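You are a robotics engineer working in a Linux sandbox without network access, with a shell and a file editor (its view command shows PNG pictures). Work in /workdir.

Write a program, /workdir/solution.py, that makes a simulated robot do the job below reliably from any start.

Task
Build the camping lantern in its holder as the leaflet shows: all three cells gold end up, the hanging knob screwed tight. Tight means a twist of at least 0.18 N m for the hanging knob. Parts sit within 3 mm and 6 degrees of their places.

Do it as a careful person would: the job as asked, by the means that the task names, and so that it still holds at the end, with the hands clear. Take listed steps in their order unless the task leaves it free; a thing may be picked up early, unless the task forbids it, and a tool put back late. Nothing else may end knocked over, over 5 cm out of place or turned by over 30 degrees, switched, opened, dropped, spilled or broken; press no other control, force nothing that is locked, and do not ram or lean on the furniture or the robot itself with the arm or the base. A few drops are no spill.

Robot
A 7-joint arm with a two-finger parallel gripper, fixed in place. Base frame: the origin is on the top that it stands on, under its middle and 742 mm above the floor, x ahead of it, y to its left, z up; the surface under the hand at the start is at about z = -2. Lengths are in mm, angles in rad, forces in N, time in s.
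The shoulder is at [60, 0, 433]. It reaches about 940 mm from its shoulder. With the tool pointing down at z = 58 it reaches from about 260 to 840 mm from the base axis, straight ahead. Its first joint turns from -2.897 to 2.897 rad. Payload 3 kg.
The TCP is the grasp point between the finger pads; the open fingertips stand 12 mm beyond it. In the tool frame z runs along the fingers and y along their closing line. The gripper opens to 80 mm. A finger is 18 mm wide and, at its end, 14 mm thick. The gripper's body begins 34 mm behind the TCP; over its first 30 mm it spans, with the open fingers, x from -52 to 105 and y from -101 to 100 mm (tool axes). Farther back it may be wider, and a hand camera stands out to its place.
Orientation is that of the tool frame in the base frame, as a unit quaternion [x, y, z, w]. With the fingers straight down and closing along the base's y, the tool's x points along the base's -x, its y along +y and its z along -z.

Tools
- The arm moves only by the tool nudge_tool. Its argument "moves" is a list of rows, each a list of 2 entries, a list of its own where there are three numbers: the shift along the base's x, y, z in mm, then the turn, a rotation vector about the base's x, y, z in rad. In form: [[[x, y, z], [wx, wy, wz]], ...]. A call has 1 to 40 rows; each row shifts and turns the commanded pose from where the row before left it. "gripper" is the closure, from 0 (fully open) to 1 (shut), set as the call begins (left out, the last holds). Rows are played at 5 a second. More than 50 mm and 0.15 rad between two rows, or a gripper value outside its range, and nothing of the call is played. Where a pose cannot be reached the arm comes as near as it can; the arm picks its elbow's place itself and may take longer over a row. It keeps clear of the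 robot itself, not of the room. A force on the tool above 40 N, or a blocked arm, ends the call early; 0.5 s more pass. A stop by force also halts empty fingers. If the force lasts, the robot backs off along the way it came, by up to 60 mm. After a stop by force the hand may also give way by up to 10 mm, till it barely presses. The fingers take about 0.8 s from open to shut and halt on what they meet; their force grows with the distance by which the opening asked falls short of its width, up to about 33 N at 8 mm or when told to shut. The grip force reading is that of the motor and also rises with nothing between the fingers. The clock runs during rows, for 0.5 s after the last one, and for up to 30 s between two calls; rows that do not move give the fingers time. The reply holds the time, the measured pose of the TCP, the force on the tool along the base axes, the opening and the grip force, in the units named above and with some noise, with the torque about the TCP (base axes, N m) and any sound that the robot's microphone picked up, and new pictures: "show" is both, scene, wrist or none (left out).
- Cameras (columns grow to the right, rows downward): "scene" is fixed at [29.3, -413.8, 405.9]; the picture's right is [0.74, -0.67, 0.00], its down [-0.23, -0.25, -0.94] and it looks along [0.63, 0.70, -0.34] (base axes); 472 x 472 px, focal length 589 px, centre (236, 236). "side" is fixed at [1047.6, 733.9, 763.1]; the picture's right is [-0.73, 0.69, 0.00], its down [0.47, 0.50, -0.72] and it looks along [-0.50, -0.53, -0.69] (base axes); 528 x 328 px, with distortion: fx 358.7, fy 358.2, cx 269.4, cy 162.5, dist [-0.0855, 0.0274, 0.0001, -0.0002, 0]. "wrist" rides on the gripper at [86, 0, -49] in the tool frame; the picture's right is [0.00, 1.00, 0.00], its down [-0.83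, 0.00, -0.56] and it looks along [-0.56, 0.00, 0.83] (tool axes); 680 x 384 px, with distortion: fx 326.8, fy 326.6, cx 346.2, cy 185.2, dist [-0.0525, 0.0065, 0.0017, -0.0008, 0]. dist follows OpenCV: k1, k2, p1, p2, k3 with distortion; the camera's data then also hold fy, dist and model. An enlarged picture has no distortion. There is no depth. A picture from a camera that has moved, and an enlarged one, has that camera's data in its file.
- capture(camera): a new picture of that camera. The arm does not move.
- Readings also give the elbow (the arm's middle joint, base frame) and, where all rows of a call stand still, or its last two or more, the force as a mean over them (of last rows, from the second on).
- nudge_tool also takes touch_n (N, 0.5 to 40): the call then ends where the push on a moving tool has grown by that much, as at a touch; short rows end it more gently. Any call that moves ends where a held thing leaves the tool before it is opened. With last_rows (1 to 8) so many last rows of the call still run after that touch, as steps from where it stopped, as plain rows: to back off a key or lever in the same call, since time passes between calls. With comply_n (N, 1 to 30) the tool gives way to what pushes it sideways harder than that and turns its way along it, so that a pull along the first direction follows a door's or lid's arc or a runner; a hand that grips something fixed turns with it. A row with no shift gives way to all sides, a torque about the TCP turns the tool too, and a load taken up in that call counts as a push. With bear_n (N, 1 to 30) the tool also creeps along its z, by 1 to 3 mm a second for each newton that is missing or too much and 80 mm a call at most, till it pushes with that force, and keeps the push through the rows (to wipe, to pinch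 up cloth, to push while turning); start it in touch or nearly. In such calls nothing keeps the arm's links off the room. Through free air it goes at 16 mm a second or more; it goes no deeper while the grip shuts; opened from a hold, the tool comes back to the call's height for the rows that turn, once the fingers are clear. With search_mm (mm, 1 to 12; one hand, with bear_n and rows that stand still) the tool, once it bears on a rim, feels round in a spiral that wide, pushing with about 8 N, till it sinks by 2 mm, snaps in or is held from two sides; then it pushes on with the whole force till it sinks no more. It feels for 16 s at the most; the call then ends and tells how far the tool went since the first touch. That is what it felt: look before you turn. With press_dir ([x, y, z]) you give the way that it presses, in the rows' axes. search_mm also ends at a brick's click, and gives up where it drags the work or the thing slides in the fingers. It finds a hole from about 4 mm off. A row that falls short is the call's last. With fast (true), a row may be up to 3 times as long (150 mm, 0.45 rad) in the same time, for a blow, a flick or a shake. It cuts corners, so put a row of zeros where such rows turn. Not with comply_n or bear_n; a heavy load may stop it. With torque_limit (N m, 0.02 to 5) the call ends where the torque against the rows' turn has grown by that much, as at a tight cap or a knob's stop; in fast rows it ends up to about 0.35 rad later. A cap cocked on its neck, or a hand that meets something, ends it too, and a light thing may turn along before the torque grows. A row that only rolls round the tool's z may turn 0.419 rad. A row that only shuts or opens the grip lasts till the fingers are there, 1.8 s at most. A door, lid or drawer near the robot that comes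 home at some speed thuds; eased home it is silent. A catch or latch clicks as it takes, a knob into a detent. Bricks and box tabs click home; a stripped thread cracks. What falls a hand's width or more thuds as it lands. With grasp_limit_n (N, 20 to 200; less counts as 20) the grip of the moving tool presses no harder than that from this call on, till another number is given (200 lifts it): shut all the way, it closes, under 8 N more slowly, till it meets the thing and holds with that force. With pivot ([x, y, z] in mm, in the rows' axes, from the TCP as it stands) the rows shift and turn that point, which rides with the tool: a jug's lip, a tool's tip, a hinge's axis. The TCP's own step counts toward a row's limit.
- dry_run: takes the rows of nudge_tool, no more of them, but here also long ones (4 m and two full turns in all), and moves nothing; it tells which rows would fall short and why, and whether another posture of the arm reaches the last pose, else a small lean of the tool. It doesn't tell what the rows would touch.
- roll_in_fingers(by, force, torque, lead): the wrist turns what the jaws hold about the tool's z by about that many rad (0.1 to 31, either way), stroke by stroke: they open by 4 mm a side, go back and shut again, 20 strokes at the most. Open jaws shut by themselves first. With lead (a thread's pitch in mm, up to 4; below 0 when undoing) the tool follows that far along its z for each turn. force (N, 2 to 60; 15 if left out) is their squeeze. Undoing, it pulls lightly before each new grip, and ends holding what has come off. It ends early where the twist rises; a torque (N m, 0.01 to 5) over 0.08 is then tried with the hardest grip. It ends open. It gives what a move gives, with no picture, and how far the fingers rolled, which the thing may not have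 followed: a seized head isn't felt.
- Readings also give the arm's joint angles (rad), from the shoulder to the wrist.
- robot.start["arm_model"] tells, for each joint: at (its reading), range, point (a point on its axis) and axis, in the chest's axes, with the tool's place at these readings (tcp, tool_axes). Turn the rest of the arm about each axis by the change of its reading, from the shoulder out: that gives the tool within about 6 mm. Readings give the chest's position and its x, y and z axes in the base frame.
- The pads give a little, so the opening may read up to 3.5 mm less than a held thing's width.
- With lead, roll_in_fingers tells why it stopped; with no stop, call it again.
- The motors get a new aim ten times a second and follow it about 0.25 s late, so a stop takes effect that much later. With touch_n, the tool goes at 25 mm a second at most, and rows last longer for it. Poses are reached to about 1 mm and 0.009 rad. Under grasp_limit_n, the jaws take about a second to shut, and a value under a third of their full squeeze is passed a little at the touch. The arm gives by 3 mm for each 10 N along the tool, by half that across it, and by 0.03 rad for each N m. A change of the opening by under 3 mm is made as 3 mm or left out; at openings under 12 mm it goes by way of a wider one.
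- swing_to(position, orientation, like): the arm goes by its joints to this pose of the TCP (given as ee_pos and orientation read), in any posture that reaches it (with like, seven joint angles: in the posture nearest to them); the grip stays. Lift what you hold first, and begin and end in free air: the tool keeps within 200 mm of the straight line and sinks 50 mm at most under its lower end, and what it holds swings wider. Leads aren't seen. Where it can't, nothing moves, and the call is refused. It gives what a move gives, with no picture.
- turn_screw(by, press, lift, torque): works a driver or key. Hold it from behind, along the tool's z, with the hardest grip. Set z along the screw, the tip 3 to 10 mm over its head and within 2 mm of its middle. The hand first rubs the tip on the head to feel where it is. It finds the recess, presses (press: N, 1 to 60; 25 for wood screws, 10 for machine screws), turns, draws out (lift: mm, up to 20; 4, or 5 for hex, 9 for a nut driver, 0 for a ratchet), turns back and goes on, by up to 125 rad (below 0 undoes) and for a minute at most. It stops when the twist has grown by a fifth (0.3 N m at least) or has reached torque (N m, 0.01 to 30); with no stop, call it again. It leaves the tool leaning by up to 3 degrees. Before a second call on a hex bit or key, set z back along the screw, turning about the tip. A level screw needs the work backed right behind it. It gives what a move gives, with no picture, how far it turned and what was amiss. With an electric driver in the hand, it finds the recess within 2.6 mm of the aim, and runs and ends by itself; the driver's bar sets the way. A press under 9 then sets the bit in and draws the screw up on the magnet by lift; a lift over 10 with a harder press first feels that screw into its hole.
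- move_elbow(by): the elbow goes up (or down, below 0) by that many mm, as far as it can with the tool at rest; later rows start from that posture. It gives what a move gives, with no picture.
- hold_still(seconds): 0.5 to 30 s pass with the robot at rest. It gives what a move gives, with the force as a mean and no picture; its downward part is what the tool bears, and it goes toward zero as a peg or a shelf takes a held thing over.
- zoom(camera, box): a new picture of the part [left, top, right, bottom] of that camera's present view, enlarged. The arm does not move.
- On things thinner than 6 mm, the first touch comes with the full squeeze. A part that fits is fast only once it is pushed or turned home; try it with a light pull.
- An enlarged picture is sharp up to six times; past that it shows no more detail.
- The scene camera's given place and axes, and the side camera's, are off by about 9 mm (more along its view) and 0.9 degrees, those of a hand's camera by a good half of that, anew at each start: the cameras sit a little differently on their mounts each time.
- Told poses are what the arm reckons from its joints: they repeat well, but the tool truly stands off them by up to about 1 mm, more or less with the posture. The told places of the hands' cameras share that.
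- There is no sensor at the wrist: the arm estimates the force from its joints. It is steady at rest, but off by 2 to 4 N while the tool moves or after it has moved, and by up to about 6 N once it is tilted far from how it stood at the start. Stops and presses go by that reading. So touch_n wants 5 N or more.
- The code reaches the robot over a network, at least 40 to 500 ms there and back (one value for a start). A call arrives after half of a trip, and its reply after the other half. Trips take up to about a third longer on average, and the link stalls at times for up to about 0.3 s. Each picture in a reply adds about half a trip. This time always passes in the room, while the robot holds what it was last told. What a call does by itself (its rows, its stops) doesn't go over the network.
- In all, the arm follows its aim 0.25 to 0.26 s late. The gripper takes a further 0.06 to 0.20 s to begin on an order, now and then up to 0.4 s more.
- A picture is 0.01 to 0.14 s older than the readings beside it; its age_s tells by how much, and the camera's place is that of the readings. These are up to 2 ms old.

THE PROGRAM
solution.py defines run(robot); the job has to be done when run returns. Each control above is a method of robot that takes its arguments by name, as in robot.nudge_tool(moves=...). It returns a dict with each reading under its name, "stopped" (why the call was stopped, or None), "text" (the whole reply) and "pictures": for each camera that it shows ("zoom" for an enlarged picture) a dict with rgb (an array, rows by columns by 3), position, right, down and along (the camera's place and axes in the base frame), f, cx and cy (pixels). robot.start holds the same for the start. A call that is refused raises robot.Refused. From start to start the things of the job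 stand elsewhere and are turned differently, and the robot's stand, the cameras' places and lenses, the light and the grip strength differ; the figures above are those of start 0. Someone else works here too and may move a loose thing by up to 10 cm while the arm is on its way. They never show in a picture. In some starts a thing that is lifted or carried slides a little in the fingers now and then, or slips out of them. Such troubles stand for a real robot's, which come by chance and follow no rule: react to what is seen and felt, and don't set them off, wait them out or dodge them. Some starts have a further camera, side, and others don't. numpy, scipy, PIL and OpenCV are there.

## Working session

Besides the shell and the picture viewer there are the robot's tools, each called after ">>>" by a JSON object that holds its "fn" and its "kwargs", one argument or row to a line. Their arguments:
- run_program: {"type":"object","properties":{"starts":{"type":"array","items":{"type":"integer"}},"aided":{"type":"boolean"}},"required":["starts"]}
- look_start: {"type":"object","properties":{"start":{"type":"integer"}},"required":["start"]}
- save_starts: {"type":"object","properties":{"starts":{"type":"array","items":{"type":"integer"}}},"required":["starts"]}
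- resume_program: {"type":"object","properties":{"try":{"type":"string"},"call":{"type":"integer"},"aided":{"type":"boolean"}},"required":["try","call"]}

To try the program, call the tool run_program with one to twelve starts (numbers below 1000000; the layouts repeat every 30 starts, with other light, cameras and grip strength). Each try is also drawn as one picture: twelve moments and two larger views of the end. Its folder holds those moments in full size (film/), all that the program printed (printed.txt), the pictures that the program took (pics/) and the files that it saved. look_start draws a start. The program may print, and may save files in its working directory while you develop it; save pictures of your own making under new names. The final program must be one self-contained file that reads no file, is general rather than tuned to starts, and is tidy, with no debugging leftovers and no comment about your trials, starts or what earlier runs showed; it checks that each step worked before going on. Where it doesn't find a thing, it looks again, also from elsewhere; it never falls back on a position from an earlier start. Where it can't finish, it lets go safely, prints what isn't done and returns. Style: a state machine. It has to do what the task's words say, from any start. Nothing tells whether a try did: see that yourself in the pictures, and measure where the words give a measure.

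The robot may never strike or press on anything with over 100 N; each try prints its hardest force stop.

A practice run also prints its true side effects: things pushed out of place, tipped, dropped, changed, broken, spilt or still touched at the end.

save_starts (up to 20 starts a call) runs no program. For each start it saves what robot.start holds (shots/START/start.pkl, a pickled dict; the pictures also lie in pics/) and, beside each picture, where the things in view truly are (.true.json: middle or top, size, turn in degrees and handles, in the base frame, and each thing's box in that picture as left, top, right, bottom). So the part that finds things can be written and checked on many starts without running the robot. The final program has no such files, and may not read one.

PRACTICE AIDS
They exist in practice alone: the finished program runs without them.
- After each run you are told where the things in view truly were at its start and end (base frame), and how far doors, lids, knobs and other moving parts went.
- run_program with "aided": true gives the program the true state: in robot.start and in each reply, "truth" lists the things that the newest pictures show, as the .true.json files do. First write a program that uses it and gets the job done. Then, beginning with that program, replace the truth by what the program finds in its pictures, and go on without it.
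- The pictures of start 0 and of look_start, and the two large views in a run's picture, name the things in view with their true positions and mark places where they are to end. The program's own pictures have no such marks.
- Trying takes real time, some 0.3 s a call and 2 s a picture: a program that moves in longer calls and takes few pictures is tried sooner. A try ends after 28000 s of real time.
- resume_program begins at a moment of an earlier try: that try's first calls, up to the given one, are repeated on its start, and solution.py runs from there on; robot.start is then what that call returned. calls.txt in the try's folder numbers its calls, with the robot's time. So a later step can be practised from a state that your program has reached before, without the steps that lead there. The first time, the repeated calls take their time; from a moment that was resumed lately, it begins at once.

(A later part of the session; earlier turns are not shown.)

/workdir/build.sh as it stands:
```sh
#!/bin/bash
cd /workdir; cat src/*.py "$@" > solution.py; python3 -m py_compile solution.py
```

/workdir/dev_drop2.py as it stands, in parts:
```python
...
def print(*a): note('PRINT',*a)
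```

>>> {"fn": "run_program", "kwargs": {
  "starts": [72,73,74,75,76,77,78,79,80,81,82,83]
}}

```text
start 72: the program ran to its end; ended at 731 s after 359 calls; force stops 0; side effects: none; picture: runs/033_start72/film.png
truly, at the start (base frame, mm): large cell middle [442.0, 27.0, 23.0], turned -162.0 degrees; large cell middle [394.0, 274.0, 23.0], turned -31.0 degrees; large cell middle [417.0, 127.0, 23.0], turned -21.0 degrees; lamp deck middle [318.0, 274.0, 43.0], turned 91.0 degrees; diffuser tube middle [811.0, -69.0, 31.0], turned 112.0 degrees; lantern globe middle [684.0, 245.0, 33.0], turned -92.0 degrees; lantern hood middle [866.0, 141.0, 8.0], turned -34.0 degrees; hanging knob middle [815.0, 20.0, 15.0], turned -29.0 degrees; lantern base middle [570.0, 130.0, 91.0], turned -4.0 degrees; lantern leaflet middle [666.0, 422.0, 131.0], turned -7.0 degrees
truly, at the end (base frame, mm): large cell middle [552.0, 142.0, 43.0], turned 5.0 degrees; large cell middle [569.0, 109.0, 43.0], turned -79.0 degrees; large cell middle [589.0, 140.0, 43.0], turned 73.0 degrees; lamp deck middle [570.0, 130.0, 97.0], turned 61.0 degrees; diffuser tube middle [570.0, 130.0, 107.0], turned 127.0 degrees; lantern globe middle [570.0, 130.0, 109.0], turned -106.0 degrees; lantern hood middle [570.0, 131.0, 154.0], turned 86.0 degrees; hanging knob middle [570.0, 130.0, 181.0], turned -57.0 degrees; lantern base middle [570.0, 130.0, 91.0], turned -3.0 degrees; lantern leaflet middle [666.0, 422.0, 131.0], turned -7.0 degrees
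grip: the cell is no longer where it was
The lantern is built.

start 73: the program ran to its end; ended at 803 s after 366 calls; force stops 0; side effects: none; picture: runs/033_start73/film.png
truly, at the start (base frame, mm): large cell middle [428.0, 369.0, 24.0], turned 94.0 degrees; large cell middle [310.0, 209.0, 24.0], turned -87.0 degrees; large cell middle [299.0, 273.0, 24.0], turned -29.0 degrees; lamp deck middle [339.0, 102.0, 44.0], turned 165.0 degrees; diffuser tube middle [740.0, 156.0, 32.0], turned 146.0 degrees; lantern globe middle [580.0, 373.0, 34.0], turned 80.0 degrees; lantern hood middle [747.0, 256.0, 9.0], turned -111.0 degrees; hanging knob middle [595.0, 151.0, 16.0], turned -86.0 degrees; lantern base middle [470.0, 252.0, 92.0], turned 7.0 degrees
truly, at the end (base frame, mm): large cell middle [472.0, 230.0, 44.0], turned 11.0 degrees; large cell middle [486.0, 264.0, 44.0], turned -164.0 degrees; large cell middle [450.0, 260.0, 44.0], turned 90.0 degrees; lamp deck middle [469.0, 251.0, 98.0], turned -31.0 degrees; diffuser tube middle [468.0, 251.0, 108.0], turned 176.0 degrees; lantern globe middle [469.0, 252.0, 110.0], turned 80.0 degrees; lantern hood middle [469.0, 251.0, 155.0], turned -97.0 degrees; hanging knob middle [470.0, 252.0, 182.0], turned -139.0 degrees; lantern base middle [470.0, 252.0, 92.0], turned 6.0 degrees; lantern leaflet middle [511.0, 563.0, 131.0], turned 9.0 degrees
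The lantern is built.

start 74: the program ran to its end; ended at 1005 s after 360 calls; force stops 0; side effects: none; picture: runs/033_start74/film.png
truly, at the start (base frame, mm): large cell middle [415.0, 598.0, 25.0], turned 61.0 degrees; large cell middle [539.0, 685.0, 25.0], turned 164.0 degrees; large cell middle [496.0, 444.0, 25.0], turned 177.0 degrees; lamp deck middle [590.0, 574.0, 45.0], turned -3.0 degrees; diffuser tube middle [363.0, 687.0, 33.0], turned -32.0 degrees; lantern globe middle [153.0, 435.0, 35.0], turned -159.0 degrees; lantern hood middle [217.0, 296.0, 10.0], turned -23.0 degrees; hanging knob middle [62.0, 528.0, 17.0], turned 29.0 degrees; lantern leaflet middle [600.0, 277.0, 132.0], turned -148.0 degrees; lantern base middle [338.0, 494.0, 93.0], turned -140.0 degrees
truly, at the end (base frame, mm): large cell middle [331.0, 474.0, 45.0], turned 18.0 degrees; large cell middle [359.0, 498.0, 45.0], turned -95.0 degrees; large cell middle [324.0, 510.0, 45.0], turned -165.0 degrees; lamp deck middle [338.0, 494.0, 99.0], turned -1.0 degrees; diffuser tube middle [337.0, 494.0, 109.0], turned -31.0 degrees; lantern globe middle [338.0, 494.0, 111.0], turned -174.0 degrees; lantern hood middle [338.0, 494.0, 156.0], turned -22.0 degrees; hanging knob middle [338.0, 493.0, 183.0], turned -37.0 degrees; lantern base middle [338.0, 493.0, 93.0], turned -139.0 degrees
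The lantern is built.

start 75: the program ran to its end; ended at 897 s after 450 calls; force stops 0; side effects: none; picture: runs/033_start75/film.png
truly, at the start (base frame, mm): large cell middle [457.0, 568.0, 19.0], turned -19.0 degrees; large cell middle [22.0, 304.0, 19.0], turned -74.0 degrees; large cell middle [93.0, 519.0, 19.0], turned -31.0 degrees; lamp deck middle [-5.0, 425.0, 40.0], turned -61.0 degrees; diffuser tube middle [361.0, 466.0, 28.0], turned 146.0 degrees; lantern globe middle [187.0, 411.0, 29.0], turned -110.0 degrees; lantern hood middle [346.0, 715.0, 4.0], turned 42.0 degrees; hanging knob middle [363.0, 585.0, 11.0], turned -69.0 degrees; lantern base middle [241.0, 557.0, 88.0], turned 49.0 degrees
truly, at the end (base frame, mm): large cell middle [221.0, 550.0, 39.0], turned -138.0 degrees; large cell middle [245.0, 578.0, 39.0], turned -157.0 degrees; large cell middle [257.0, 543.0, 39.0], turned 117.0 degrees; lamp deck middle [240.0, 557.0, 94.0], turned -93.0 degrees; diffuser tube middle [240.0, 557.0, 104.0], turned -14.0 degrees; lantern globe middle [241.0, 557.0, 105.0], turned -110.0 degrees; lantern hood middle [241.0, 557.0, 150.0], turned 41.0 degrees; hanging knob middle [241.0, 558.0, 177.0], turned -118.0 degrees; lantern base middle [241.0, 558.0, 88.0], turned 48.0 degrees; lantern leaflet middle [3.0, 752.0, 127.0], turned 55.0 degrees
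grip: the way up ended early (stopped in row 6: the held thing left the tool; the commanded pose is now the measured one)
grip: the way up ended early (stopped in row 7: the held thing left the tool; the commanded pose is now the measured one)
grip: the way up ended early (stopped in row 6: the held thing left the tool; the commanded pose is now the measured one)
grip: the cell is no longer where it was
The lantern is built.

start 76: the program ran to its end; ended at 772 s after 391 calls; force stops 0; side effects: none; picture: runs/033_start76/film.png
truly, at the start (base frame, mm): large cell middle [225.0, 566.0, 16.0], turned -12.0 degrees; large cell middle [294.0, 659.0, 16.0], turned 95.0 degrees; large cell middle [403.0, 518.0, 16.0], turned -154.0 degrees; lamp deck middle [616.0, 647.0, 36.0], turned -165.0 degrees; diffuser tube middle [98.0, 309.0, 24.0], turned -160.0 degrees; lantern globe middle [381.0, 373.0, 26.0], turned -60.0 degrees; lantern hood middle [220.0, 252.0, 1.0], turned -122.0 degrees; hanging knob middle [-14.0, 317.0, 8.0], turned -29.0 degrees; lantern base middle [262.0, 438.0, 84.0], turned -135.0 degrees; lantern leaflet middle [499.0, 215.0, 123.0], turned -127.0 degrees
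truly, at the end (base frame, mm): large cell middle [283.0, 443.0, 36.0], turned -77.0 degrees; large cell middle [248.0, 452.0, 36.0], turned -123.0 degrees; large cell middle [257.0, 417.0, 36.0], turned 109.0 degrees; lamp deck middle [263.0, 437.0, 90.0], turned 41.0 degrees; diffuser tube middle [263.0, 437.0, 100.0], turned -170.0 degrees; lantern globe middle [263.0, 437.0, 101.0], turned -146.0 degrees; lantern hood middle [263.0, 437.0, 146.0], turned -127.0 degrees; hanging knob middle [263.0, 438.0, 173.0], turned -153.0 degrees; lantern base middle [263.0, 438.0, 84.0], turned -135.0 degrees
grip: the way up ended early (stopped in row 5: the held thing left the tool; the commanded pose is now the measured one)
grip: the way up ended early (stopped in row 6: the held thing left the tool; the commanded pose is now the measured one)
The lantern is built.

start 77: the program ran to its end; ended at 745 s after 331 calls; force stops 1, the hardest at 40 N; side effects: none; picture: runs/033_start77/film.png
truly, at the start (base frame, mm): large cell middle [559.0, 232.0, 17.0], turned 162.0 degrees; large cell middle [271.0, 381.0, 17.0], turned -77.0 degrees; large cell middle [318.0, 232.0, 17.0], turned 1.0 degrees; lamp deck middle [192.0, 278.0, 37.0], turned 153.0 degrees; diffuser tube middle [437.0, 426.0, 25.0], turned 40.0 degrees; lantern globe middle [612.0, 325.0, 27.0], turned -104.0 degrees; lantern hood middle [738.0, 309.0, 2.0], turned 37.0 degrees; hanging knob middle [561.0, 114.0, 9.0], turned -166.0 degrees; lantern base middle [437.0, 285.0, 85.0], turned 2.0 degrees; lantern leaflet middle [459.0, 605.0, 124.0], turned 3.0 degrees
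truly, at the end (base frame, mm): large cell middle [419.0, 295.0, 37.0], turned 36.0 degrees; large cell middle [437.0, 263.0, 37.0], turned -172.0 degrees; large cell middle [455.0, 296.0, 37.0], turned 122.0 degrees; lamp deck middle [437.0, 285.0, 91.0], turned 122.0 degrees; diffuser tube middle [437.0, 285.0, 101.0], turned 25.0 degrees; lantern globe middle [437.0, 285.0, 102.0], turned -105.0 degrees; lantern hood middle [437.0, 284.0, 147.0], turned 51.0 degrees; hanging knob middle [437.0, 285.0, 174.0], turned 173.0 degrees; lantern base middle [437.0, 285.0, 85.0], turned 1.0 degrees; lantern leaflet middle [459.0, 605.0, 124.0], turned 3.0 degrees
The lantern is built.

start 78: the program ran to its end; ended at 652 s after 320 calls; force stops 0; side effects: none; picture: runs/033_start78/film.png
truly, at the start (base frame, mm): large cell middle [258.0, 658.0, 23.0], turned 111.0 degrees; large cell middle [367.0, 626.0, 23.0], turned -35.0 degrees; large cell middle [368.0, 478.0, 23.0], turned -128.0 degrees; lamp deck middle [435.0, 674.0, 43.0], turned -144.0 degrees; diffuser tube middle [169.0, 597.0, 32.0], turned -11.0 degrees; lantern globe middle [16.0, 588.0, 33.0], turned 24.0 degrees; lantern hood middle [51.0, 322.0, 8.0], turned -25.0 degrees; hanging knob middle [42.0, 471.0, 15.0], turned -149.0 degrees; lantern base middle [222.0, 513.0, 92.0], turned -139.0 degrees; lantern leaflet middle [503.0, 319.0, 131.0], turned -135.0 degrees
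truly, at the end (base frame, mm): large cell middle [243.0, 517.0, 43.0], turned 153.0 degrees; large cell middle [209.0, 529.0, 43.0], turned 153.0 degrees; large cell middle [215.0, 492.0, 43.0], turned 103.0 degrees; lamp deck middle [221.0, 513.0, 97.0], turned -128.0 degrees; diffuser tube middle [221.0, 513.0, 108.0], turned -10.0 degrees; lantern globe middle [222.0, 513.0, 109.0], turned 9.0 degrees; lantern hood middle [222.0, 512.0, 154.0], turned -59.0 degrees; hanging knob middle [222.0, 513.0, 181.0], turned 163.0 degrees; lantern base middle [222.0, 513.0, 92.0], turned -139.0 degrees
The lantern is built.

start 79: the program ran to its end; ended at 680 s after 330 calls; force stops 1, the hardest at 40 N; side effects: none; picture: runs/033_start79/film.png
truly, at the start (base frame, mm): large cell middle [379.0, 188.0, 21.0], turned -34.0 degrees; large cell middle [275.0, 285.0, 21.0], turned 168.0 degrees; large cell middle [246.0, 385.0, 21.0], turned 36.0 degrees; lamp deck middle [318.0, 70.0, 41.0], turned -51.0 degrees; diffuser tube middle [694.0, 357.0, 30.0], turned -19.0 degrees; lantern globe middle [476.0, 466.0, 31.0], turned -24.0 degrees; lantern hood middle [622.0, 148.0, 6.0], turned -134.0 degrees; hanging knob middle [465.0, 150.0, 13.0], turned -172.0 degrees; lantern base middle [440.0, 283.0, 90.0], turned 2.0 degrees
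truly, at the end (base frame, mm): large cell middle [458.0, 295.0, 41.0], turned 43.0 degrees; large cell middle [442.0, 262.0, 41.0], turned 19.0 degrees; large cell middle [421.0, 293.0, 41.0], turned 136.0 degrees; lamp deck middle [440.0, 283.0, 95.0], turned 114.0 degrees; diffuser tube middle [440.0, 283.0, 106.0], turned -18.0 degrees; lantern globe middle [440.0, 283.0, 107.0], turned -38.0 degrees; lantern hood middle [441.0, 283.0, 152.0], turned -118.0 degrees; hanging knob middle [440.0, 283.0, 179.0], turned 153.0 degrees; lantern base middle [440.0, 283.0, 90.0], turned 3.0 degrees; lantern leaflet middle [449.0, 621.0, 129.0], turned 0.0 degrees
The lantern is built.

start 80: the program ran to its end; ended at 681 s after 343 calls; force stops 0; side effects: none; picture: runs/033_start80/film.png
truly, at the start (base frame, mm): large cell middle [384.0, 236.0, 18.0], turned -59.0 degrees; large cell middle [749.0, 362.0, 18.0], turned -63.0 degrees; large cell middle [728.0, 201.0, 18.0], turned -123.0 degrees; lamp deck middle [564.0, 373.0, 38.0], turned 25.0 degrees; diffuser tube middle [335.0, 48.0, 26.0], turned -144.0 degrees; lantern globe middle [412.0, 109.0, 28.0], turned -66.0 degrees; lantern hood middle [660.0, 111.0, 3.0], turned -171.0 degrees; hanging knob middle [241.0, 140.0, 10.0], turned 113.0 degrees; lantern base middle [595.0, 229.0, 86.0], turned -179.0 degrees
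truly, at the end (base frame, mm): large cell middle [594.0, 250.0, 38.0], turned -35.0 degrees; large cell middle [613.0, 219.0, 38.0], turned -16.0 degrees; large cell middle [577.0, 218.0, 38.0], turned 172.0 degrees; lamp deck middle [595.0, 229.0, 92.0], turned 11.0 degrees; diffuser tube middle [595.0, 230.0, 102.0], turned 22.0 degrees; lantern globe middle [595.0, 230.0, 103.0], turned -65.0 degrees; lantern hood middle [595.0, 229.0, 148.0], turned -170.0 degrees; hanging knob middle [595.0, 229.0, 175.0], turned -8.0 degrees; lantern base middle [595.0, 229.0, 86.0], turned -178.0 degrees; lantern leaflet middle [608.0, -95.0, 125.0], turned -175.0 degrees
The lantern is built.

start 81: the program ran to its end; ended at 735 s after 368 calls; force stops 0; side effects: none; picture: runs/033_start81/film.png
truly, at the start (base frame, mm): large cell middle [393.0, 148.0, 17.0], turned 68.0 degrees; large cell middle [215.0, 46.0, 17.0], turned 25.0 degrees; large cell middle [376.0, 287.0, 17.0], turned 176.0 degrees; lamp deck middle [251.0, 201.0, 37.0], turned 169.0 degrees; diffuser tube middle [622.0, 263.0, 25.0], turned -2.0 degrees; lantern globe middle [738.0, 265.0, 27.0], turned 96.0 degrees; lantern hood middle [691.0, 160.0, 2.0], turned -99.0 degrees; hanging knob middle [663.0, -53.0, 9.0], turned 23.0 degrees; lantern leaflet middle [490.0, 497.0, 124.0], turned 2.0 degrees; lantern base middle [514.0, 163.0, 85.0], turned -4.0 degrees
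truly, at the end (base frame, mm): large cell middle [533.0, 173.0, 37.0], turned -161.0 degrees; large cell middle [496.0, 175.0, 37.0], turned -165.0 degrees; large cell middle [513.0, 142.0, 37.0], turned 105.0 degrees; lamp deck middle [513.0, 164.0, 91.0], turned -71.0 degrees; diffuser tube middle [513.0, 164.0, 101.0], turned -2.0 degrees; lantern globe middle [513.0, 164.0, 103.0], turned 96.0 degrees; lantern hood middle [513.0, 164.0, 148.0], turned -99.0 degrees; hanging knob middle [514.0, 163.0, 174.0], turned 5.0 degrees; lantern base middle [514.0, 163.0, 85.0], turned -3.0 degrees
grip: the way up ended early (stopped in row 5: the held thing left the tool; the commanded pose is now the measured one)
The lantern is built.

start 82: the program ran to its end; ended at 737 s after 378 calls; force stops 0; side effects: none; picture: runs/033_start82/film.png
truly, at the start (base frame, mm): large cell middle [296.0, -569.0, 18.0], turned 175.0 degrees; large cell middle [342.0, -761.0, 18.0], turned -164.0 degrees; large cell middle [94.0, -349.0, 18.0], turned -178.0 degrees; lamp deck middle [20.0, -785.0, 38.0], turned -14.0 degrees; diffuser tube middle [357.0, -326.0, 27.0], turned 168.0 degrees; lantern globe middle [163.0, -365.0, 28.0], turned 147.0 degrees; lantern hood middle [159.0, -205.0, 3.0], turned 75.0 degrees; hanging knob middle [240.0, -348.0, 10.0], turned 0.0 degrees; lantern base middle [172.0, -502.0, 87.0], turned 88.0 degrees
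truly, at the end (base frame, mm): large cell middle [194.0, -503.0, 38.0], turned -104.0 degrees; large cell middle [162.0, -484.0, 38.0], turned -90.0 degrees; large cell middle [161.0, -521.0, 38.0], turned 30.0 degrees; lamp deck middle [172.0, -503.0, 92.0], turned 2.0 degrees; diffuser tube middle [173.0, -503.0, 103.0], turned 139.0 degrees; lantern globe middle [172.0, -503.0, 104.0], turned 118.0 degrees; lantern hood middle [172.0, -502.0, 149.0], turned 136.0 degrees; hanging knob middle [172.0, -503.0, 176.0], turned -45.0 degrees; lantern base middle [172.0, -503.0, 87.0], turned 88.0 degrees; lantern leaflet middle [-80.0, -440.0, 126.0], turned 77.0 degrees
The lantern is built.

start 83: the program ran to its end; ended at 672 s after 327 calls; force stops 0; side effects: none; picture: runs/033_start83/film.png
truly, at the start (base frame, mm): large cell middle [299.0, 546.0, 19.0], turned -85.0 degrees; large cell middle [464.0, 376.0, 19.0], turned -49.0 degrees; large cell middle [381.0, 490.0, 19.0], turned -126.0 degrees; lamp deck middle [458.0, 708.0, 39.0], turned 136.0 degrees; diffuser tube middle [249.0, 506.0, 27.0], turned 100.0 degrees; lantern globe middle [60.0, 422.0, 29.0], turned -1.0 degrees; lantern hood middle [231.0, 293.0, 4.0], turned 42.0 degrees; hanging knob middle [143.0, 372.0, 11.0], turned -126.0 degrees; lantern leaflet middle [521.0, 204.0, 126.0], turned -132.0 degrees
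truly, at the end (base frame, mm): large cell middle [299.0, 387.0, 39.0], turned 127.0 degrees; large cell middle [327.0, 410.0, 39.0], turned -130.0 degrees; large cell middle [293.0, 423.0, 39.0], turned -29.0 degrees; lamp deck middle [306.0, 406.0, 93.0], turned 16.0 degrees; diffuser tube middle [306.0, 406.0, 103.0], turned 86.0 degrees; lantern globe middle [306.0, 407.0, 105.0], turned -30.0 degrees; lantern hood middle [306.0, 406.0, 150.0], turned 43.0 degrees; hanging knob middle [306.0, 407.0, 177.0], turned -172.0 degrees; lantern base middle [306.0, 407.0, 87.0], turned -141.0 degrees; lantern leaflet middle [521.0, 204.0, 126.0], turned -132.0 degrees
The lantern is built.
```

```bash
cd /workdir; ls runs/033_start77; head -c 1500 runs/033_start77/calls.txt; for s in 77 79; do echo == $s; grep -n -i -E "limit|blocked" runs/033_start$s/calls.txt | cut -c1-400; done
```

```text
calls.txt
film
film.png
pics
printed.txt
solution.py
1 3.1 s swing_to
2 4.4 s hold_still
3 4.7 s zoom
4 5.3 s zoom
5 8.6 s swing_to
6 9.8 s swing_to
7 11.2 s hold_still
8 11.4 s zoom
9 13.0 s swing_to
10 15.4 s swing_to
11 16.7 s hold_still
12 17.1 s zoom
13 19.8 s swing_to
14 21.0 s swing_to
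15 22.3 s hold_still
16 22.6 s zoom
17 24.3 s swing_to
18 26.1 s swing_to
19 28.0 s swing_to
20 29.1 s swing_to
21 30.4 s hold_still
22 30.7 s zoom
23 32.2 s swing_to
24 34.4 s swing_to
25 36.7 s swing_to
26 38.0 s hold_still
27 38.3 s zoom
28 41.4 s swing_to
29 43.7 s swing_to
30 46.0 s swing_to
31 47.4 s hold_still
32 47.7 s zoom
33 50.8 s swing_to
34 53.2 s swing_to
35 55.6 s swing_to
36 56.9 s hold_still
37 57.2 s zoom
38 59.8 s swing_to
39 61.1 s hold_still
40 61.4 s zoom
41 65.5 s swing_to
42 67.6 s swing_to
43 69.8 s swing_to
44 71.1 s hold_still
45 71.4 s zoom
46 74.0 s swing_to
47 76.7 s swing_to
48 78.1 s hold_still
49 78.4 s zoom
50 80.9 s swing_to
51 82.9 s swing_to
52 84.2 s hold_still
53 84.5 s zoom
54 86.2 s nudge_tool
55 89.0 s swing_to
56 90.3 s hold_still
57 90.6 s zoom
58 91.5 s zoom
59 92.2 s zoom
60 92.8 s zoom
61 93.8 s zoom
62 94.8 s zoom
63 95.7 s zoom
64 96.6 s zoom
65 97.5 s zoom
66 104.7 s nudge_tool
67 108.0 s swing_to
68 110.1 s swing_to
69 112.1 s swing_to
70 113.5 s hold_still
71 113.8 s zoom
72 117.3 s nudge_tool
73 119.6 s swing_to
74 121.8 s swing_to
75 125.9 s nudge_tool
76 127.2 s hold_still
77 127.5 s zoom
78 129.3 s nudge_tool
79 131.3 s nudge_tool
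80 133.0 s nudge_tool
81 135.2 s nudge_tool
82 136.5 s== 77
== 79
```

View /workdir/runs/033_start75/film.png

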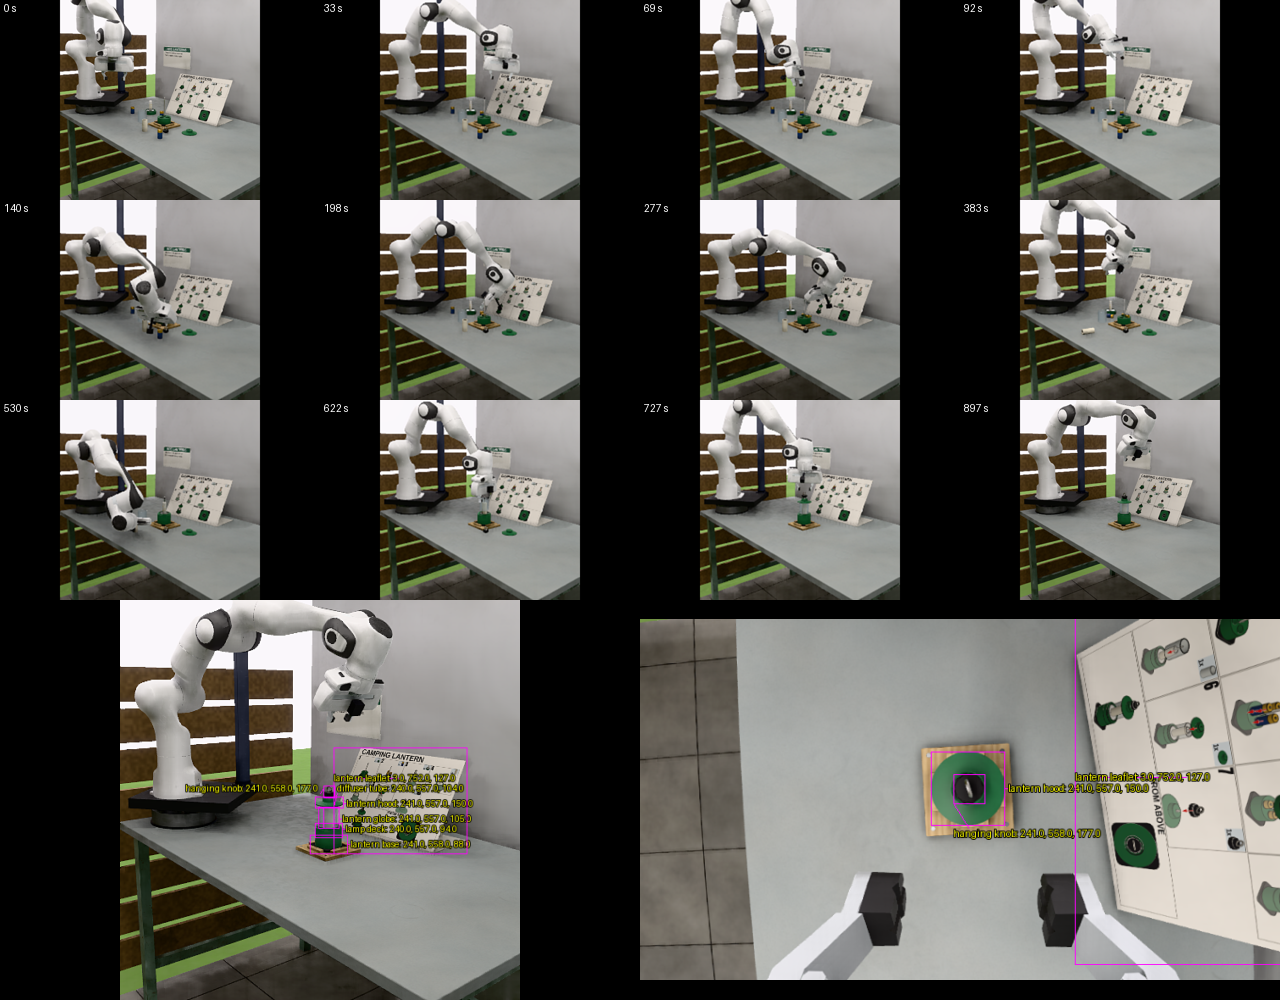

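```bash
cd /workdir; : > dev_x.py; ./build.sh dev.py dev_x.py; tail -3 solution.py | cut -c1-100
```

```text
    try: job.run()
    except Exception: note(traceback.format_exc()); builtins.print(traceback.format_exc()[-600:])
    pickle.dump(dict(shown=SHOWN,base=job.bench.base and (job.bench.base.p,job.bench.base.R),mount=(
```

>>> {"fn": "run_program", "kwargs": {
  "starts": [77,79]
}}

```text
start 77: the program ran to its end; ended at 768 s after 351 calls; force stops 0; side effects: none; picture: runs/034_start77/film.png
truly, at the start (base frame, mm): large cell middle [559.0, 232.0, 17.0], turned 162.0 degrees; large cell middle [271.0, 381.0, 17.0], turned -77.0 degrees; large cell middle [318.0, 232.0, 17.0], turned 1.0 degrees; lamp deck middle [192.0, 278.0, 37.0], turned 153.0 degrees; diffuser tube middle [437.0, 426.0, 25.0], turned 40.0 degrees; lantern globe middle [612.0, 325.0, 27.0], turned -104.0 degrees; lantern hood middle [738.0, 309.0, 2.0], turned 37.0 degrees; hanging knob middle [561.0, 114.0, 9.0], turned -166.0 degrees; lantern base middle [437.0, 285.0, 85.0], turned 2.0 degrees; lantern leaflet middle [459.0, 605.0, 124.0], turned 3.0 degrees
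truly, at the end (base frame, mm): large cell middle [418.0, 294.0, 37.0], turned 39.0 degrees; large cell middle [438.0, 263.0, 37.0], turned -171.0 degrees; large cell middle [454.0, 295.0, 37.0], turned 47.0 degrees; lamp deck middle [436.0, 284.0, 91.0], turned 124.0 degrees; diffuser tube middle [435.0, 284.0, 101.0], turned 27.0 degrees; lantern globe middle [435.0, 284.0, 102.0], turned -103.0 degrees; lantern hood middle [437.0, 284.0, 147.0], turned 53.0 degrees; hanging knob middle [437.0, 284.0, 174.0], turned 175.0 degrees; lantern base middle [437.0, 284.0, 85.0], turned 3.0 degrees; lantern leaflet middle [459.0, 605.0, 124.0], turned 3.0 degrees
grip: the cell is no longer where it was
The lantern is built.

start 79: the program ran to its end; ended at 667 s after 329 calls; force stops 0; side effects: none; picture: runs/034_start79/film.png
truly, at the start (base frame, mm): large cell middle [379.0, 188.0, 21.0], turned -34.0 degrees; large cell middle [275.0, 285.0, 21.0], turned 168.0 degrees; large cell middle [246.0, 385.0, 21.0], turned 36.0 degrees; lamp deck middle [318.0, 70.0, 41.0], turned -51.0 degrees; diffuser tube middle [694.0, 357.0, 30.0], turned -19.0 degrees; lantern globe middle [476.0, 466.0, 31.0], turned -24.0 degrees; lantern hood middle [622.0, 148.0, 6.0], turned -134.0 degrees; hanging knob middle [465.0, 150.0, 13.0], turned -172.0 degrees; lantern base middle [440.0, 283.0, 90.0], turned 2.0 degrees
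truly, at the end (base frame, mm): large cell middle [459.0, 294.0, 41.0], turned 42.0 degrees; large cell middle [441.0, 262.0, 41.0], turned 17.0 degrees; large cell middle [422.0, 294.0, 41.0], turned 136.0 degrees; lamp deck middle [440.0, 283.0, 95.0], turned 113.0 degrees; diffuser tube middle [440.0, 283.0, 106.0], turned -20.0 degrees; lantern globe middle [441.0, 284.0, 107.0], turned -39.0 degrees; lantern hood middle [440.0, 284.0, 152.0], turned -120.0 degrees; hanging knob middle [440.0, 283.0, 179.0], turned 154.0 degrees; lantern base middle [440.0, 283.0, 90.0], turned 1.0 degrees; lantern leaflet middle [449.0, 621.0, 129.0], turned 0.0 degrees
The lantern is built.
```

```bash
cd /workdir; cat > cmp.py <<'EOF'
import sys,difflib,re
def L(r):
    o=[];t0=0
    for l in open(f'runs/{r}/calls.txt'):
        w=l.split(); t=float(w[1]); o.append((int(w[0]),w[3],round(t-t0,1))); t0=t
    return o
a,b=L(sys.argv[1]),L(sys.argv[2])
log={};st=''
for l in open(f'runs/{sys.argv[2]}/log.txt'):
    if l.startswith('STATE'): st=l.strip()
    m=re.match(r'   #(\d+)',l)
    if m: log[int(m[1])]=st+' '+l.strip()[:170]
for tag,i,j,k,l in difflib.SequenceMatcher(None,[x[1] for x in a],[x[1] for x in b],autojunk=False).get_opcodes():
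    if tag=='equal':
        for x,y in zip(a[i:j],b[k:l]):
            if abs(x[2]-y[2])>1.0+0.1*y[2] and x[1]!='zoom': print(x,y,log.get(y[0]))
    else: print(tag,a[i:j],b[k:l],log.get(b[min(k,len(b)-1)][0]))
EOF
python3 cmp.py 033_start79 034_start79; echo; python3 cmp.py 033_start77 034_start77; tail -30 runs/034_start79/log.txt | cut -c1-420
```

```text
(67, 'nudge_tool', 13.9) (67, 'nudge_tool', 6.1) STATE inspect #67 nudge 2 {'gripper': 0.0} t85 [454.7 293.9 399.4] F [-1.2 -1.2 -0.3] g 80.0
delete [(217, 'hold_still', 1.2)] [] STATE grip #217 hold_ 0 {'seconds': 0.5} t340 [695.  355.4 174. ] F [-0.1  1.   0.2] g 29.3

insert [] [(57, 'hold_still', 1.3)] STATE survey #57 hold_ 0 {'seconds': 0.5} t87 [451.  295.4 394.2] F [ 1.6 -1.5  0.8] g 80.0
(66, 'nudge_tool', 7.2) (67, 'nudge_tool', 3.9) STATE inspect #67 nudge 2 {'gripper': 0.0} t96 [451.  295.4 394.2] F [ 1.7 -1.5  0.9] g 80.0
delete [(94, 'nudge_tool', 1.9)] [] STATE insert #95 nudge 4 {'touch_n': 7} t146 [413.7 295.5  97.3] F [ 2.1 -1.9  2.6] g 25.1
(102, 'nudge_tool', 5.0) (102, 'nudge_tool', 3.2) STATE inspect #102 nudge 2 {'gripper': 0.0} t160 [375.  297.9 152.6] F [ 3.2 -1.6  2.7] g 79.5
insert [] [(152, 'swing_to', 1.4), (153, 'swing_to', 2.3), (154, 'swing_to', 2.3), (155, 'swing_to', 2.3), (156, 'hold_still', 1.3), (157, 'hold_still', 1.3), (158, 'zoom', 0.3), (159, 'zoom', 0.8), (160, 'zoom', 2.8), (161, 'nudge_tool', 2.1), (162, 'swing_to', 2.1), (163, 'hold_still', 1.4), (164, 'zoom', 0.3), (165, 'nudge_tool', 2.3), (166, 'swing_to', 2.4), (167, 'swing_to', 2.4), (168, 'swing_to', 2.3), (169, 'nudge_tool', 4.6), (170, 'hold_still', 1.4), (171, 'zoom', 0.3), (172, 'nudge_tool', 1.8), (173, 'nudge_tool', 2.2)] STATE survey #152 swing 0  t248 [318.5 226.8 172. ] F [ 1.3 -2.  -1.3] g 79.8 dq0.00
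delete [(156, 'swing_to', 2.0)] [] STATE carry #178 swing 0  t295 [306.1 178.9 275.1] F [-1.4 -2.4  0.2] g 25.1 dq0.02
insert [] [(186, 'nudge_tool', 1.6)] STATE insert #186 nudge 3 {'touch_n': 7} t308 [458.8 298.1  97.7] F [-1.2 -1.   3.5] g 25.1
delete [(192, 'hold_still', 1.3)] [] STATE carry #214 hold_ 0 {'seconds': 0.5} t360 [436.7 284.6 280.3] F [ 0.9 -1.1  1.2] g 20.3
delete [(307, 'hold_still', 1.2)] [] None
   #311 nudge 3  t488 [440.9 283.2 203.4] F [-0.9  0.9  1.8] g 30.2  
   #312 nudge 4 {'touch_n': 7} t489 [440.9 283.7 192.5] F [-0.3  1.   1.1] g 30.2  
   #313 nudge 8 {'touch_n': 6} t491 [440.8 283.5 184.5] F [-1.  -0.2  2. ] g 30.2  stopped in row 5: touch
  DOWN hanging knob [-0.21 -0.11  5.76]
STATE release
   #314 nudge 2 {'gripper': 0.51875} t492 [440.8 283.5 184.4] F [-0.8  0.   1.5] g 38.2  
   #315 nudge 4  t493 [441.1 283.4 239.6] F [-0.7 -0.6 -0.5] g 38.2  
STATE verify
   #316 hold_ 0 {'seconds': 0.5} t494 [441.1 283.5 239.5] F [-0.8 -0.8 -0.3] g 38.2  
  see 317 hanging knob [440.92 283.84 167.83] d(fwd,left,up) [0.53 0.1  5.3 ] tilt [0. 0.] m0.90 s1.00
VERIFY hanging knob 5.3
STATE screw
   #318 nudge 2 {'gripper': 0.34375} t496 [441.1 283.5 239.5] F [-0.7 -0.6  0. ] g 52.2  
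  route [111] 45.59
   #319 swing 0  t497 [441.2 283.5 223.3] F [-0.8  0.5  0.9] g 52.2 dq0.04 
   #320 nudge 9 {'touch_n': 8} t500 [440.9 283.3 184.1] F [-0.6  0.   1.6] g 52.2  
   #321 roll_ 0 {'by': 25, 'force': 20, 'lead': 1.0, 'torque': 0.36} t564 [441.3 282.8 180.2] F [-0.6  0.4  0.8] g 47.2  fingers rolled: 19.024 | strokes: 7
   #322 roll_ 0 {'by': 25, 'force': 20, 'lead': 1.0, 'torque': 0.36} t626 [440.6 284.2 176.4] F [-0.8  0.7  1.6] g 46.7  fingers rolled: 15.708 | strokes: 6
   #323 roll_ 0 {'by': 25, 'force': 20, 'lead': 1.0, 'torque': 0.36} t659 [440.9 283.6 175.8] F [-0.8 -1.5 -0.5] g 45.8  fingers rolled: 3.229 | strokes: 4 | stopped: the twist at the wrist rose to the torque asked for
STATE release
   #324 nudge 2 {'gripper': 0.4275} t660 [440.9 283.6 175.8] F [-0.6 -1.2 -0.5] g 45.8  
   #325 nudge 4  t661 [440.6 283.7 230.9] F [-0.1  0.6  0.8] g 45.8  
STATE verify
   #326 hold_ 0 {'seconds': 0.5} t662 [440.6 283.7 231. ] F [-0.2  0.7  0.8] g 45.8  
  see 327 hanging knob [441.15 283.23 161.55] d(fwd,left,up) [ 0.03 -0.15 -0.98] tilt [0. 0.] m0.89 s1.00
VERIFY hanging knob -0.98
STATE stand_clear
  route [123] 26.5
   #328 swing 0  t665 [469.8 310.7 294.9] F [ 0.1  0.7 -0.5] g 45.8 dq0.03 
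   #329 swing 0  t667 [471.5 313.6 397.4] F [-0.5  0.8 -1.5] g 45.8 dq0.07 
```

```bash
cd /workdir; for r in 033_start77 033_start79 034_start79; do tail -14 runs/$r/calls.txt | tr '\n' ';'; echo; done; python3 - <<'EOF'
import re
def L(r):
    o=[];t0=0
    for l in open(f'/workdir/runs/{r}/calls.txt'):
        w=l.split(); t=float(w[1]); o.append((int(w[0]),w[3],round(t-t0,1))); t0=t
    return o
a,b=L('033_start79'),L('034_start79'); del a[216]
log={};st=''
for l in open('/workdir/runs/034_start79/log.txt'):
    if l.startswith('STATE'): st=l.strip()
    m=re.match(r'   #(\d+)',l)
    if m: log[int(m[1])]=st+' '+l.strip()[:170]
for x,y in zip(a,b):
    if abs(x[2]-y[2])>0.35 and x[1]!='zoom': print(x,y,log.get(y[0]))
EOF
grep -h -i "passed its limit" runs/*/log.txt | cut -c1-260 | tail -20; grep -l -i "passed its limit" runs/*/log.txt
```

```text
318 560.3 s hold_still;319 560.6 s zoom;320 562.5 s nudge_tool;321 563.6 s swing_to;322 566.2 s nudge_tool;323 633.8 s roll_in_fingers;324 699.1 s roll_in_fingers;325 735.6 s roll_in_fingers;326 736.9 s nudge_tool;327 738.5 s nudge_tool;328 739.8 s hold_still;329 740.1 s zoom;330 742.7 s swing_to;331 744.5 s swing_to;
316 507.1 s hold_still;317 507.2 s zoom;318 509.1 s nudge_tool;319 510.0 s swing_to;320 512.5 s nudge_tool;321 577.5 s roll_in_fingers;322 639.1 s roll_in_fingers;323 672.6 s roll_in_fingers;324 673.6 s nudge_tool;325 675.0 s nudge_tool;326 676.2 s hold_still;327 676.3 s zoom;328 678.7 s swing_to;329 680.3 s swing_to;
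315 494.5 s hold_still;316 494.7 s zoom;317 496.5 s nudge_tool;318 497.4 s swing_to;319 499.8 s nudge_tool;320 564.3 s roll_in_fingers;321 625.5 s roll_in_fingers;322 658.8 s roll_in_fingers;323 659.8 s nudge_tool;324 661.3 s nudge_tool;325 662.4 s hold_still;326 662.5 s zoom;327 664.9 s swing_to;328 666.6 s swing_to;
(1, 'swing_to', 2.0) (1, 'swing_to', 1.4) STATE find_holder #1 swing 0  t1 [469.8  44.  291.9] F [-0.5  0.  -1.9] g 80.0 dq0.00
(6, 'swing_to', 3.5) (6, 'swing_to', 3.0) STATE find_holder #6 swing 0  t8 [512.7 362.3 293.9] F [-1.8  0.9 -1.1] g 80.0 dq0.02
(42, 'swing_to', 3.6) (42, 'swing_to', 2.8) STATE find_leaflet #42 swing 0  t55 [432.2 366.5 351.1] F [-1.8 -1.2  2.1] g 80.0 dq0.03
(67, 'nudge_tool', 13.9) (67, 'nudge_tool', 6.1) STATE inspect #67 nudge 2 {'gripper': 0.0} t85 [454.7 293.9 399.4] F [-1.2 -1.2 -0.3] g 80.0
(68, 'swing_to', 3.3) (68, 'swing_to', 2.7) STATE inspect #68 swing 0  t88 [394.9 363.9 355.8] F [ 0.3 -1.1 -0.3] g 80.0 dq0.07
(73, 'nudge_tool', 3.4) (73, 'nudge_tool', 2.5) STATE grip #73 nudge 2 {'gripper': 0.40625} t96 [246.2 427.9 312.1] F [1.2 0.3 0.5] g 48.0
(86, 'swing_to', 2.7) (86, 'swing_to', 2.3) STATE carry #86 swing 0  t118 [303.8 315.9 154.4] F [-1.   0.4 -2.4] g 25.1 dq0.02
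(264, 'nudge_tool', 2.6) (263, 'nudge_tool', 3.0) STATE verify #263 nudge 5  t411 [440.2 282.5 263.6] F [-0.1  0.4 -1.4] g 65.8
(321, 'roll_in_fingers', 65.0) (320, 'roll_in_fingers', 64.5) STATE screw #320 nudge 9 {'touch_n': 8} t500 [440.9 283.3 184.1] F [-0.6  0.   1.6] g 52.2
(322, 'roll_in_fingers', 61.6) (321, 'roll_in_fingers', 61.2) STATE screw #321 roll_ 0 {'by': 25, 'force': 20, 'lead': 1.0, 'torque': 0.36} t564 [441.3 282.8 180.2] F [-0.6  0.4  0.8] g 47.2  fingers rolled: 19.024 | strokes: 7
PRINT survey: a swing ended early (the force on the tool passed its limit at 63 N (the readings are from after the stop); the commanded pose is now the measured one)
TROUBLE a swing ended early (the force on the tool passed its limit at 63 N (the readings are from after the stop); the commanded pose is now the measured one)
   #111 swing 0  t294 [  76.2 -479.8  322.9] F [-0.2  1.  -3.4] g 79.6 dq0.40 stops so far: 3, the hardest at 148 N | stopped: the force on the tool passed its limit at 55 N (the readings are from after the stop)
PRINT survey: a swing ended early (the force on the tool passed its limit at 55 N (the readings are from after the stop); the commanded pose is now the measured one)
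TROUBLE a swing ended early (the force on the tool passed its limit at 55 N (the readings are from after the stop); the commanded pose is now the measured one)
   #113 swing 0  t298 [  70.2 -477.3  334.5] F [ 0.7  0.7 -2.8] g 79.6 dq0.41 stops so far: 4, the hardest at 148 N | stopped: the force on the tool passed its limit at 51 N (the readings are from after the stop)
PRINT survey: a swing ended early (the force on the tool passed its limit at 51 N (the readings are from after the stop); the commanded pose is now the measured one)
TROUBLE a swing ended early (the force on the tool passed its limit at 51 N (the readings are from after the stop); the commanded pose is now the measured one)
   #115 swing 0  t300 [  73.6 -477.5  335.5] F [-0.1  0.6 -1.4] g 79.6 dq0.56 stops so far: 5, the hardest at 148 N | stopped: the force on the tool passed its limit at 46 N (the readings are from after the stop)
PRINT survey: a swing ended early (the force on the tool passed its limit at 46 N (the readings are from after the stop); the commanded pose is now the measured one)
TROUBLE a swing ended early (the force on the tool passed its limit at 46 N (the readings are from after the stop); the commanded pose is now the measured one)
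   #117 swing 0  t304 [  79.2 -446.   352.2] F [-0.1  0.  -1.7] g 79.6 dq0.19 stops so far: 6, the hardest at 148 N | stopped: the force on the tool passed its limit at 40 N (the readings are from after the stop)
PRINT survey: a swing ended early (the force on the tool passed its limit at 40 N (the readings are from after the stop); the commanded pose is now the measured one)
TROUBLE a swing ended early (the force on the tool passed its limit at 40 N (the readings are from after the stop); the commanded pose is now the measured one)
   #119 swing 0  t307 [  82.2 -450.   352.9] F [ 0.6  0.9 -1.4] g 79.6 dq0.79 stops so far: 7, the hardest at 148 N | stopped: the force on the tool passed its limit at 45 N (the readings are from after the stop)
PRINT survey: a swing ended early (the force on the tool passed its limit at 45 N (the readings are from after the stop); the commanded pose is now the measured one)
TROUBLE a swing ended early (the force on the tool passed its limit at 45 N (the readings are from after the stop); the commanded pose is now the measured one)
   #121 swing 0  t310 [  85.4 -454.1  352.4] F [ 0.3  2.7 -0.6] g 79.6 dq0.72 stops so far: 8, the hardest at 148 N | stopped: the force on the tool passed its limit at 54 N (the readings are from after the stop)
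PRINT survey: a swing ended early (the force on the tool passed its limit at 54 N (the readings are from after the stop); the commanded pose is now the measured one)
TROUBLE a swing ended early (the force on the tool passed its limit at 54 N (the readings are from after the stop); the commanded pose is now the measured one)
runs/022_start27/log.txt
runs/022_start29/log.txt
runs/022_start5/log.txt
runs/022_start8/log.txt
runs/023_start48/log.txt
runs/024_start36/log.txt
runs/024_start47/log.txt
runs/024_start53/log.txt
runs/025_start27/log.txt
runs/026_start7/log.txt
```

```bash
cd /workdir; grep -h -i "passed its limit" runs/02[3-6]*/log.txt | cut -c1-300; cat > solution.py <<'EOF'
def run(robot):
    print(robot.start["text"][:1500])
    raise SystemExit
EOF
cat > solution.py <<'EOF'
def run(robot):
    print(robot.start["text"][:1200])
EOF
```

```text
   #64 nudge 18 {'touch_n': 6} t95 [217.  488.7  65.9] F [-1.7 -2.   1. ] g 25.1  stops so far: 1, the hardest at 46 N | stopped in row 18: the force on the tool passed its limit at 46 N (the readings are from after the stop)
   #72 nudge 18 {'touch_n': 6} t113 [458.9 285.8  63.6] F [-1.1  1.2  1.4] g 25.2  stops so far: 1, the hardest at 40 N | stopped in row 17: the force on the tool passed its limit at 40 N (the readings are from after the stop)
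   #95 nudge 3 {'bear_n': 8, 'search_mm': 3, 'press_dir': [0, 0, -1]} t146 [438.8 260.5  60.9] F [ 0.  -0.6  0. ] g 25.2  the tool went since the first touch: [-1.2, 0.6, 0.1] | stops so far: 1, the hardest at 40 N | stopped in row 3: the force on the tool passed its limit at 40 N (the readings are 
   #68 nudge 3 {'bear_n': 8, 'search_mm': 3, 'press_dir': [0, 0, -1]} t109 [287.7 424.9  59.9] F [-1.3  2.1  0.7] g 25.1  the tool went since the first touch: [-0.3, -2.6, 0.1] | stops so far: 1, the hardest at 40 N | stopped in row 3: the force on the tool passed its limit at 40 N (the readings are
   #100 nudge 22 {'touch_n': 8} t158 [200.6 299.4  39.7] F [ 0.4 -0.9  0.2] g 42.0  stops so far: 1, the hardest at 40 N | stopped in row 18: the force on the tool passed its limit at 40 N (the readings are from after the stop)
PRINT grip: the way down is not free (stopped in row 18: the force on the tool passed its limit at 40 N (the readings are from after the stop); the commanded pose is now the measured one)
TROUBLE the way down is not free (stopped in row 18: the force on the tool passed its limit at 40 N (the readings are from after the stop); the commanded pose is now the measured one)
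   #107 swing 0  t287 [  49.1 -488.   319.5] F [ 3.8  1.8 -2.8] g 79.6 dq0.31 stops so far: 1, the hardest at 148 N | stopped: the force on the tool passed its limit at 148 N (the readings are from after the stop)
PRINT survey: a swing ended early (the force on the tool passed its limit at 148 N (the readings are from after the stop); the commanded pose is now the measured one)
TROUBLE a swing ended early (the force on the tool passed its limit at 148 N (the readings are from after the stop); the commanded pose is now the measured one)
   #109 swing 0  t290 [  55.6 -486.1  317.4] F [-2.1  0.8 -4.1] g 79.6 dq0.54 stops so far: 2, the hardest at 148 N | stopped: the force on the tool passed its limit at 63 N (the readings are from after the stop)
PRINT survey: a swing ended early (the force on the tool passed its limit at 63 N (the readings are from after the stop); the commanded pose is now the measured one)
TROUBLE a swing ended early (the force on the tool passed its limit at 63 N (the readings are from after the stop); the commanded pose is now the measured one)
   #111 swing 0  t294 [  76.2 -479.8  322.9] F [-0.2  1.  -3.4] g 79.6 dq0.40 stops so far: 3, the hardest at 148 N | stopped: the force on the tool passed its limit at 55 N (the readings are from after the stop)
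PRINT survey: a swing ended early (the force on the tool passed its limit at 55 N (the readings are from after the stop); the commanded pose is now the measured one)
TROUBLE a swing ended early (the force on the tool passed its limit at 55 N (the readings are from after the stop); the commanded pose is now the measured one)
   #113 swing 0  t298 [  70.2 -477.3  334.5] F [ 0.7  0.7 -2.8] g 79.6 dq0.41 stops so far: 4, the hardest at 148 N | stopped: the force on the tool passed its limit at 51 N (the readings are from after the stop)
PRINT survey: a swing ended early (the force on the tool passed its limit at 51 N (the readings are from after the stop); the commanded pose is now the measured one)
TROUBLE a swing ended early (the force on the tool passed its limit at 51 N (the readings are from after the stop); the commanded pose is now the measured one)
   #115 swing 0  t300 [  73.6 -477.5  335.5] F [-0.1  0.6 -1.4] g 79.6 dq0.56 stops so far: 5, the hardest at 148 N | stopped: the force on the tool passed its limit at 46 N (the readings are from after the stop)
PRINT survey: a swing ended early (the force on the tool passed its limit at 46 N (the readings are from after the stop); the commanded pose is now the measured one)
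TROUBLE a swing ended early (the force on the tool passed its limit at 46 N (the readings are from after the stop); the commanded pose is now the measured one)
   #117 swing 0  t304 [  79.2 -446.   352.2] F [-0.1  0.  -1.7] g 79.6 dq0.19 stops so far: 6, the hardest at 148 N | stopped: the force on the tool passed its limit at 40 N (the readings are from after the stop)
PRINT survey: a swing ended early (the force on the tool passed its limit at 40 N (the readings are from after the stop); the commanded pose is now the measured one)
TROUBLE a swing ended early (the force on the tool passed its limit at 40 N (the readings are from after the stop); the commanded pose is now the measured one)
   #119 swing 0  t307 [  82.2 -450.   352.9] F [ 0.6  0.9 -1.4] g 79.6 dq0.79 stops so far: 7, the hardest at 148 N | stopped: the force on the tool passed its limit at 45 N (the readings are from after the stop)
PRINT survey: a swing ended early (the force on the tool passed its limit at 45 N (the readings are from after the stop); the commanded pose is now the measured one)
TROUBLE a swing ended early (the force on the tool passed its limit at 45 N (the readings are from after the stop); the commanded pose is now the measured one)
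   #121 swing 0  t310 [  85.4 -454.1  352.4] F [ 0.3  2.7 -0.6] g 79.6 dq0.72 stops so far: 8, the hardest at 148 N | stopped: the force on the tool passed its limit at 54 N (the readings are from after the stop)
PRINT survey: a swing ended early (the force on the tool passed its limit at 54 N (the readings are from after the stop); the commanded pose is now the measured one)
TROUBLE a swing ended early (the force on the tool passed its limit at 54 N (the readings are from after the stop); the commanded pose is now the measured one)
```

>>> {"fn": "resume_program", "kwargs": {
  "try": "033_start79",
  "call": 323
}}

```text
start 79: the program ran to its end; ended at 673 s after 0 calls; force stops 0; side effects: none; picture: runs/035_start79/film.png
truly, at the start (base frame, mm): large cell middle [379.0, 188.0, 21.0], turned -34.0 degrees; large cell middle [275.0, 285.0, 21.0], turned 168.0 degrees; large cell middle [246.0, 385.0, 21.0], turned 36.0 degrees; lamp deck middle [318.0, 70.0, 41.0], turned -51.0 degrees; diffuser tube middle [694.0, 357.0, 30.0], turned -19.0 degrees; lantern globe middle [476.0, 466.0, 31.0], turned -24.0 degrees; lantern hood middle [622.0, 148.0, 6.0], turned -134.0 degrees; hanging knob middle [465.0, 150.0, 13.0], turned -172.0 degrees; lantern base middle [440.0, 283.0, 90.0], turned 2.0 degrees
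truly, at the end (base frame, mm): large cell middle [458.0, 295.0, 41.0], turned 44.0 degrees; large cell middle [442.0, 263.0, 41.0], turned 17.0 degrees; large cell middle [422.0, 293.0, 41.0], turned 134.0 degrees; lamp deck middle [440.0, 284.0, 95.0], turned 114.0 degrees; diffuser tube middle [441.0, 284.0, 106.0], turned -19.0 degrees; lantern globe middle [440.0, 283.0, 107.0], turned -38.0 degrees; lantern hood middle [440.0, 284.0, 152.0], turned -119.0 degrees; hanging knob middle [440.0, 283.0, 179.0], turned 159.0 degrees; lantern base middle [440.0, 283.0, 90.0], turned 3.0 degrees; lantern leaflet middle [449.0, 621.0, 129.0], turned 0.0 degrees
time: 672.7
ee_pos: [440.7, 283.3, 175.9]
orientation: [-0.207, 0.978, 0.005, 0.004]
ft_force: [-2.0, -0.1, -1.6]
mean force: [-2.08, -0.16, -1.49]
torque: [-0.05, -0.25, -0.1]
finger_gap: 45.8
grasp_force: 0.0
joint angles: [0.661, 0.295, -0.019, 2.484, 0.031, 0.353, 0.197]
elbow: [195.9, 103.9, 712.1]
chest position: [-0.1, 0.1, 433.1]
chest axes: [[1.0, 0.0, 0.0], [0.0, 1.0, 0.0], [0.0, 0.0, 1.0]]
fingers rolled: 3.7
strokes: 4
stopped: the twist at the wrist rose to the torque asked for
```

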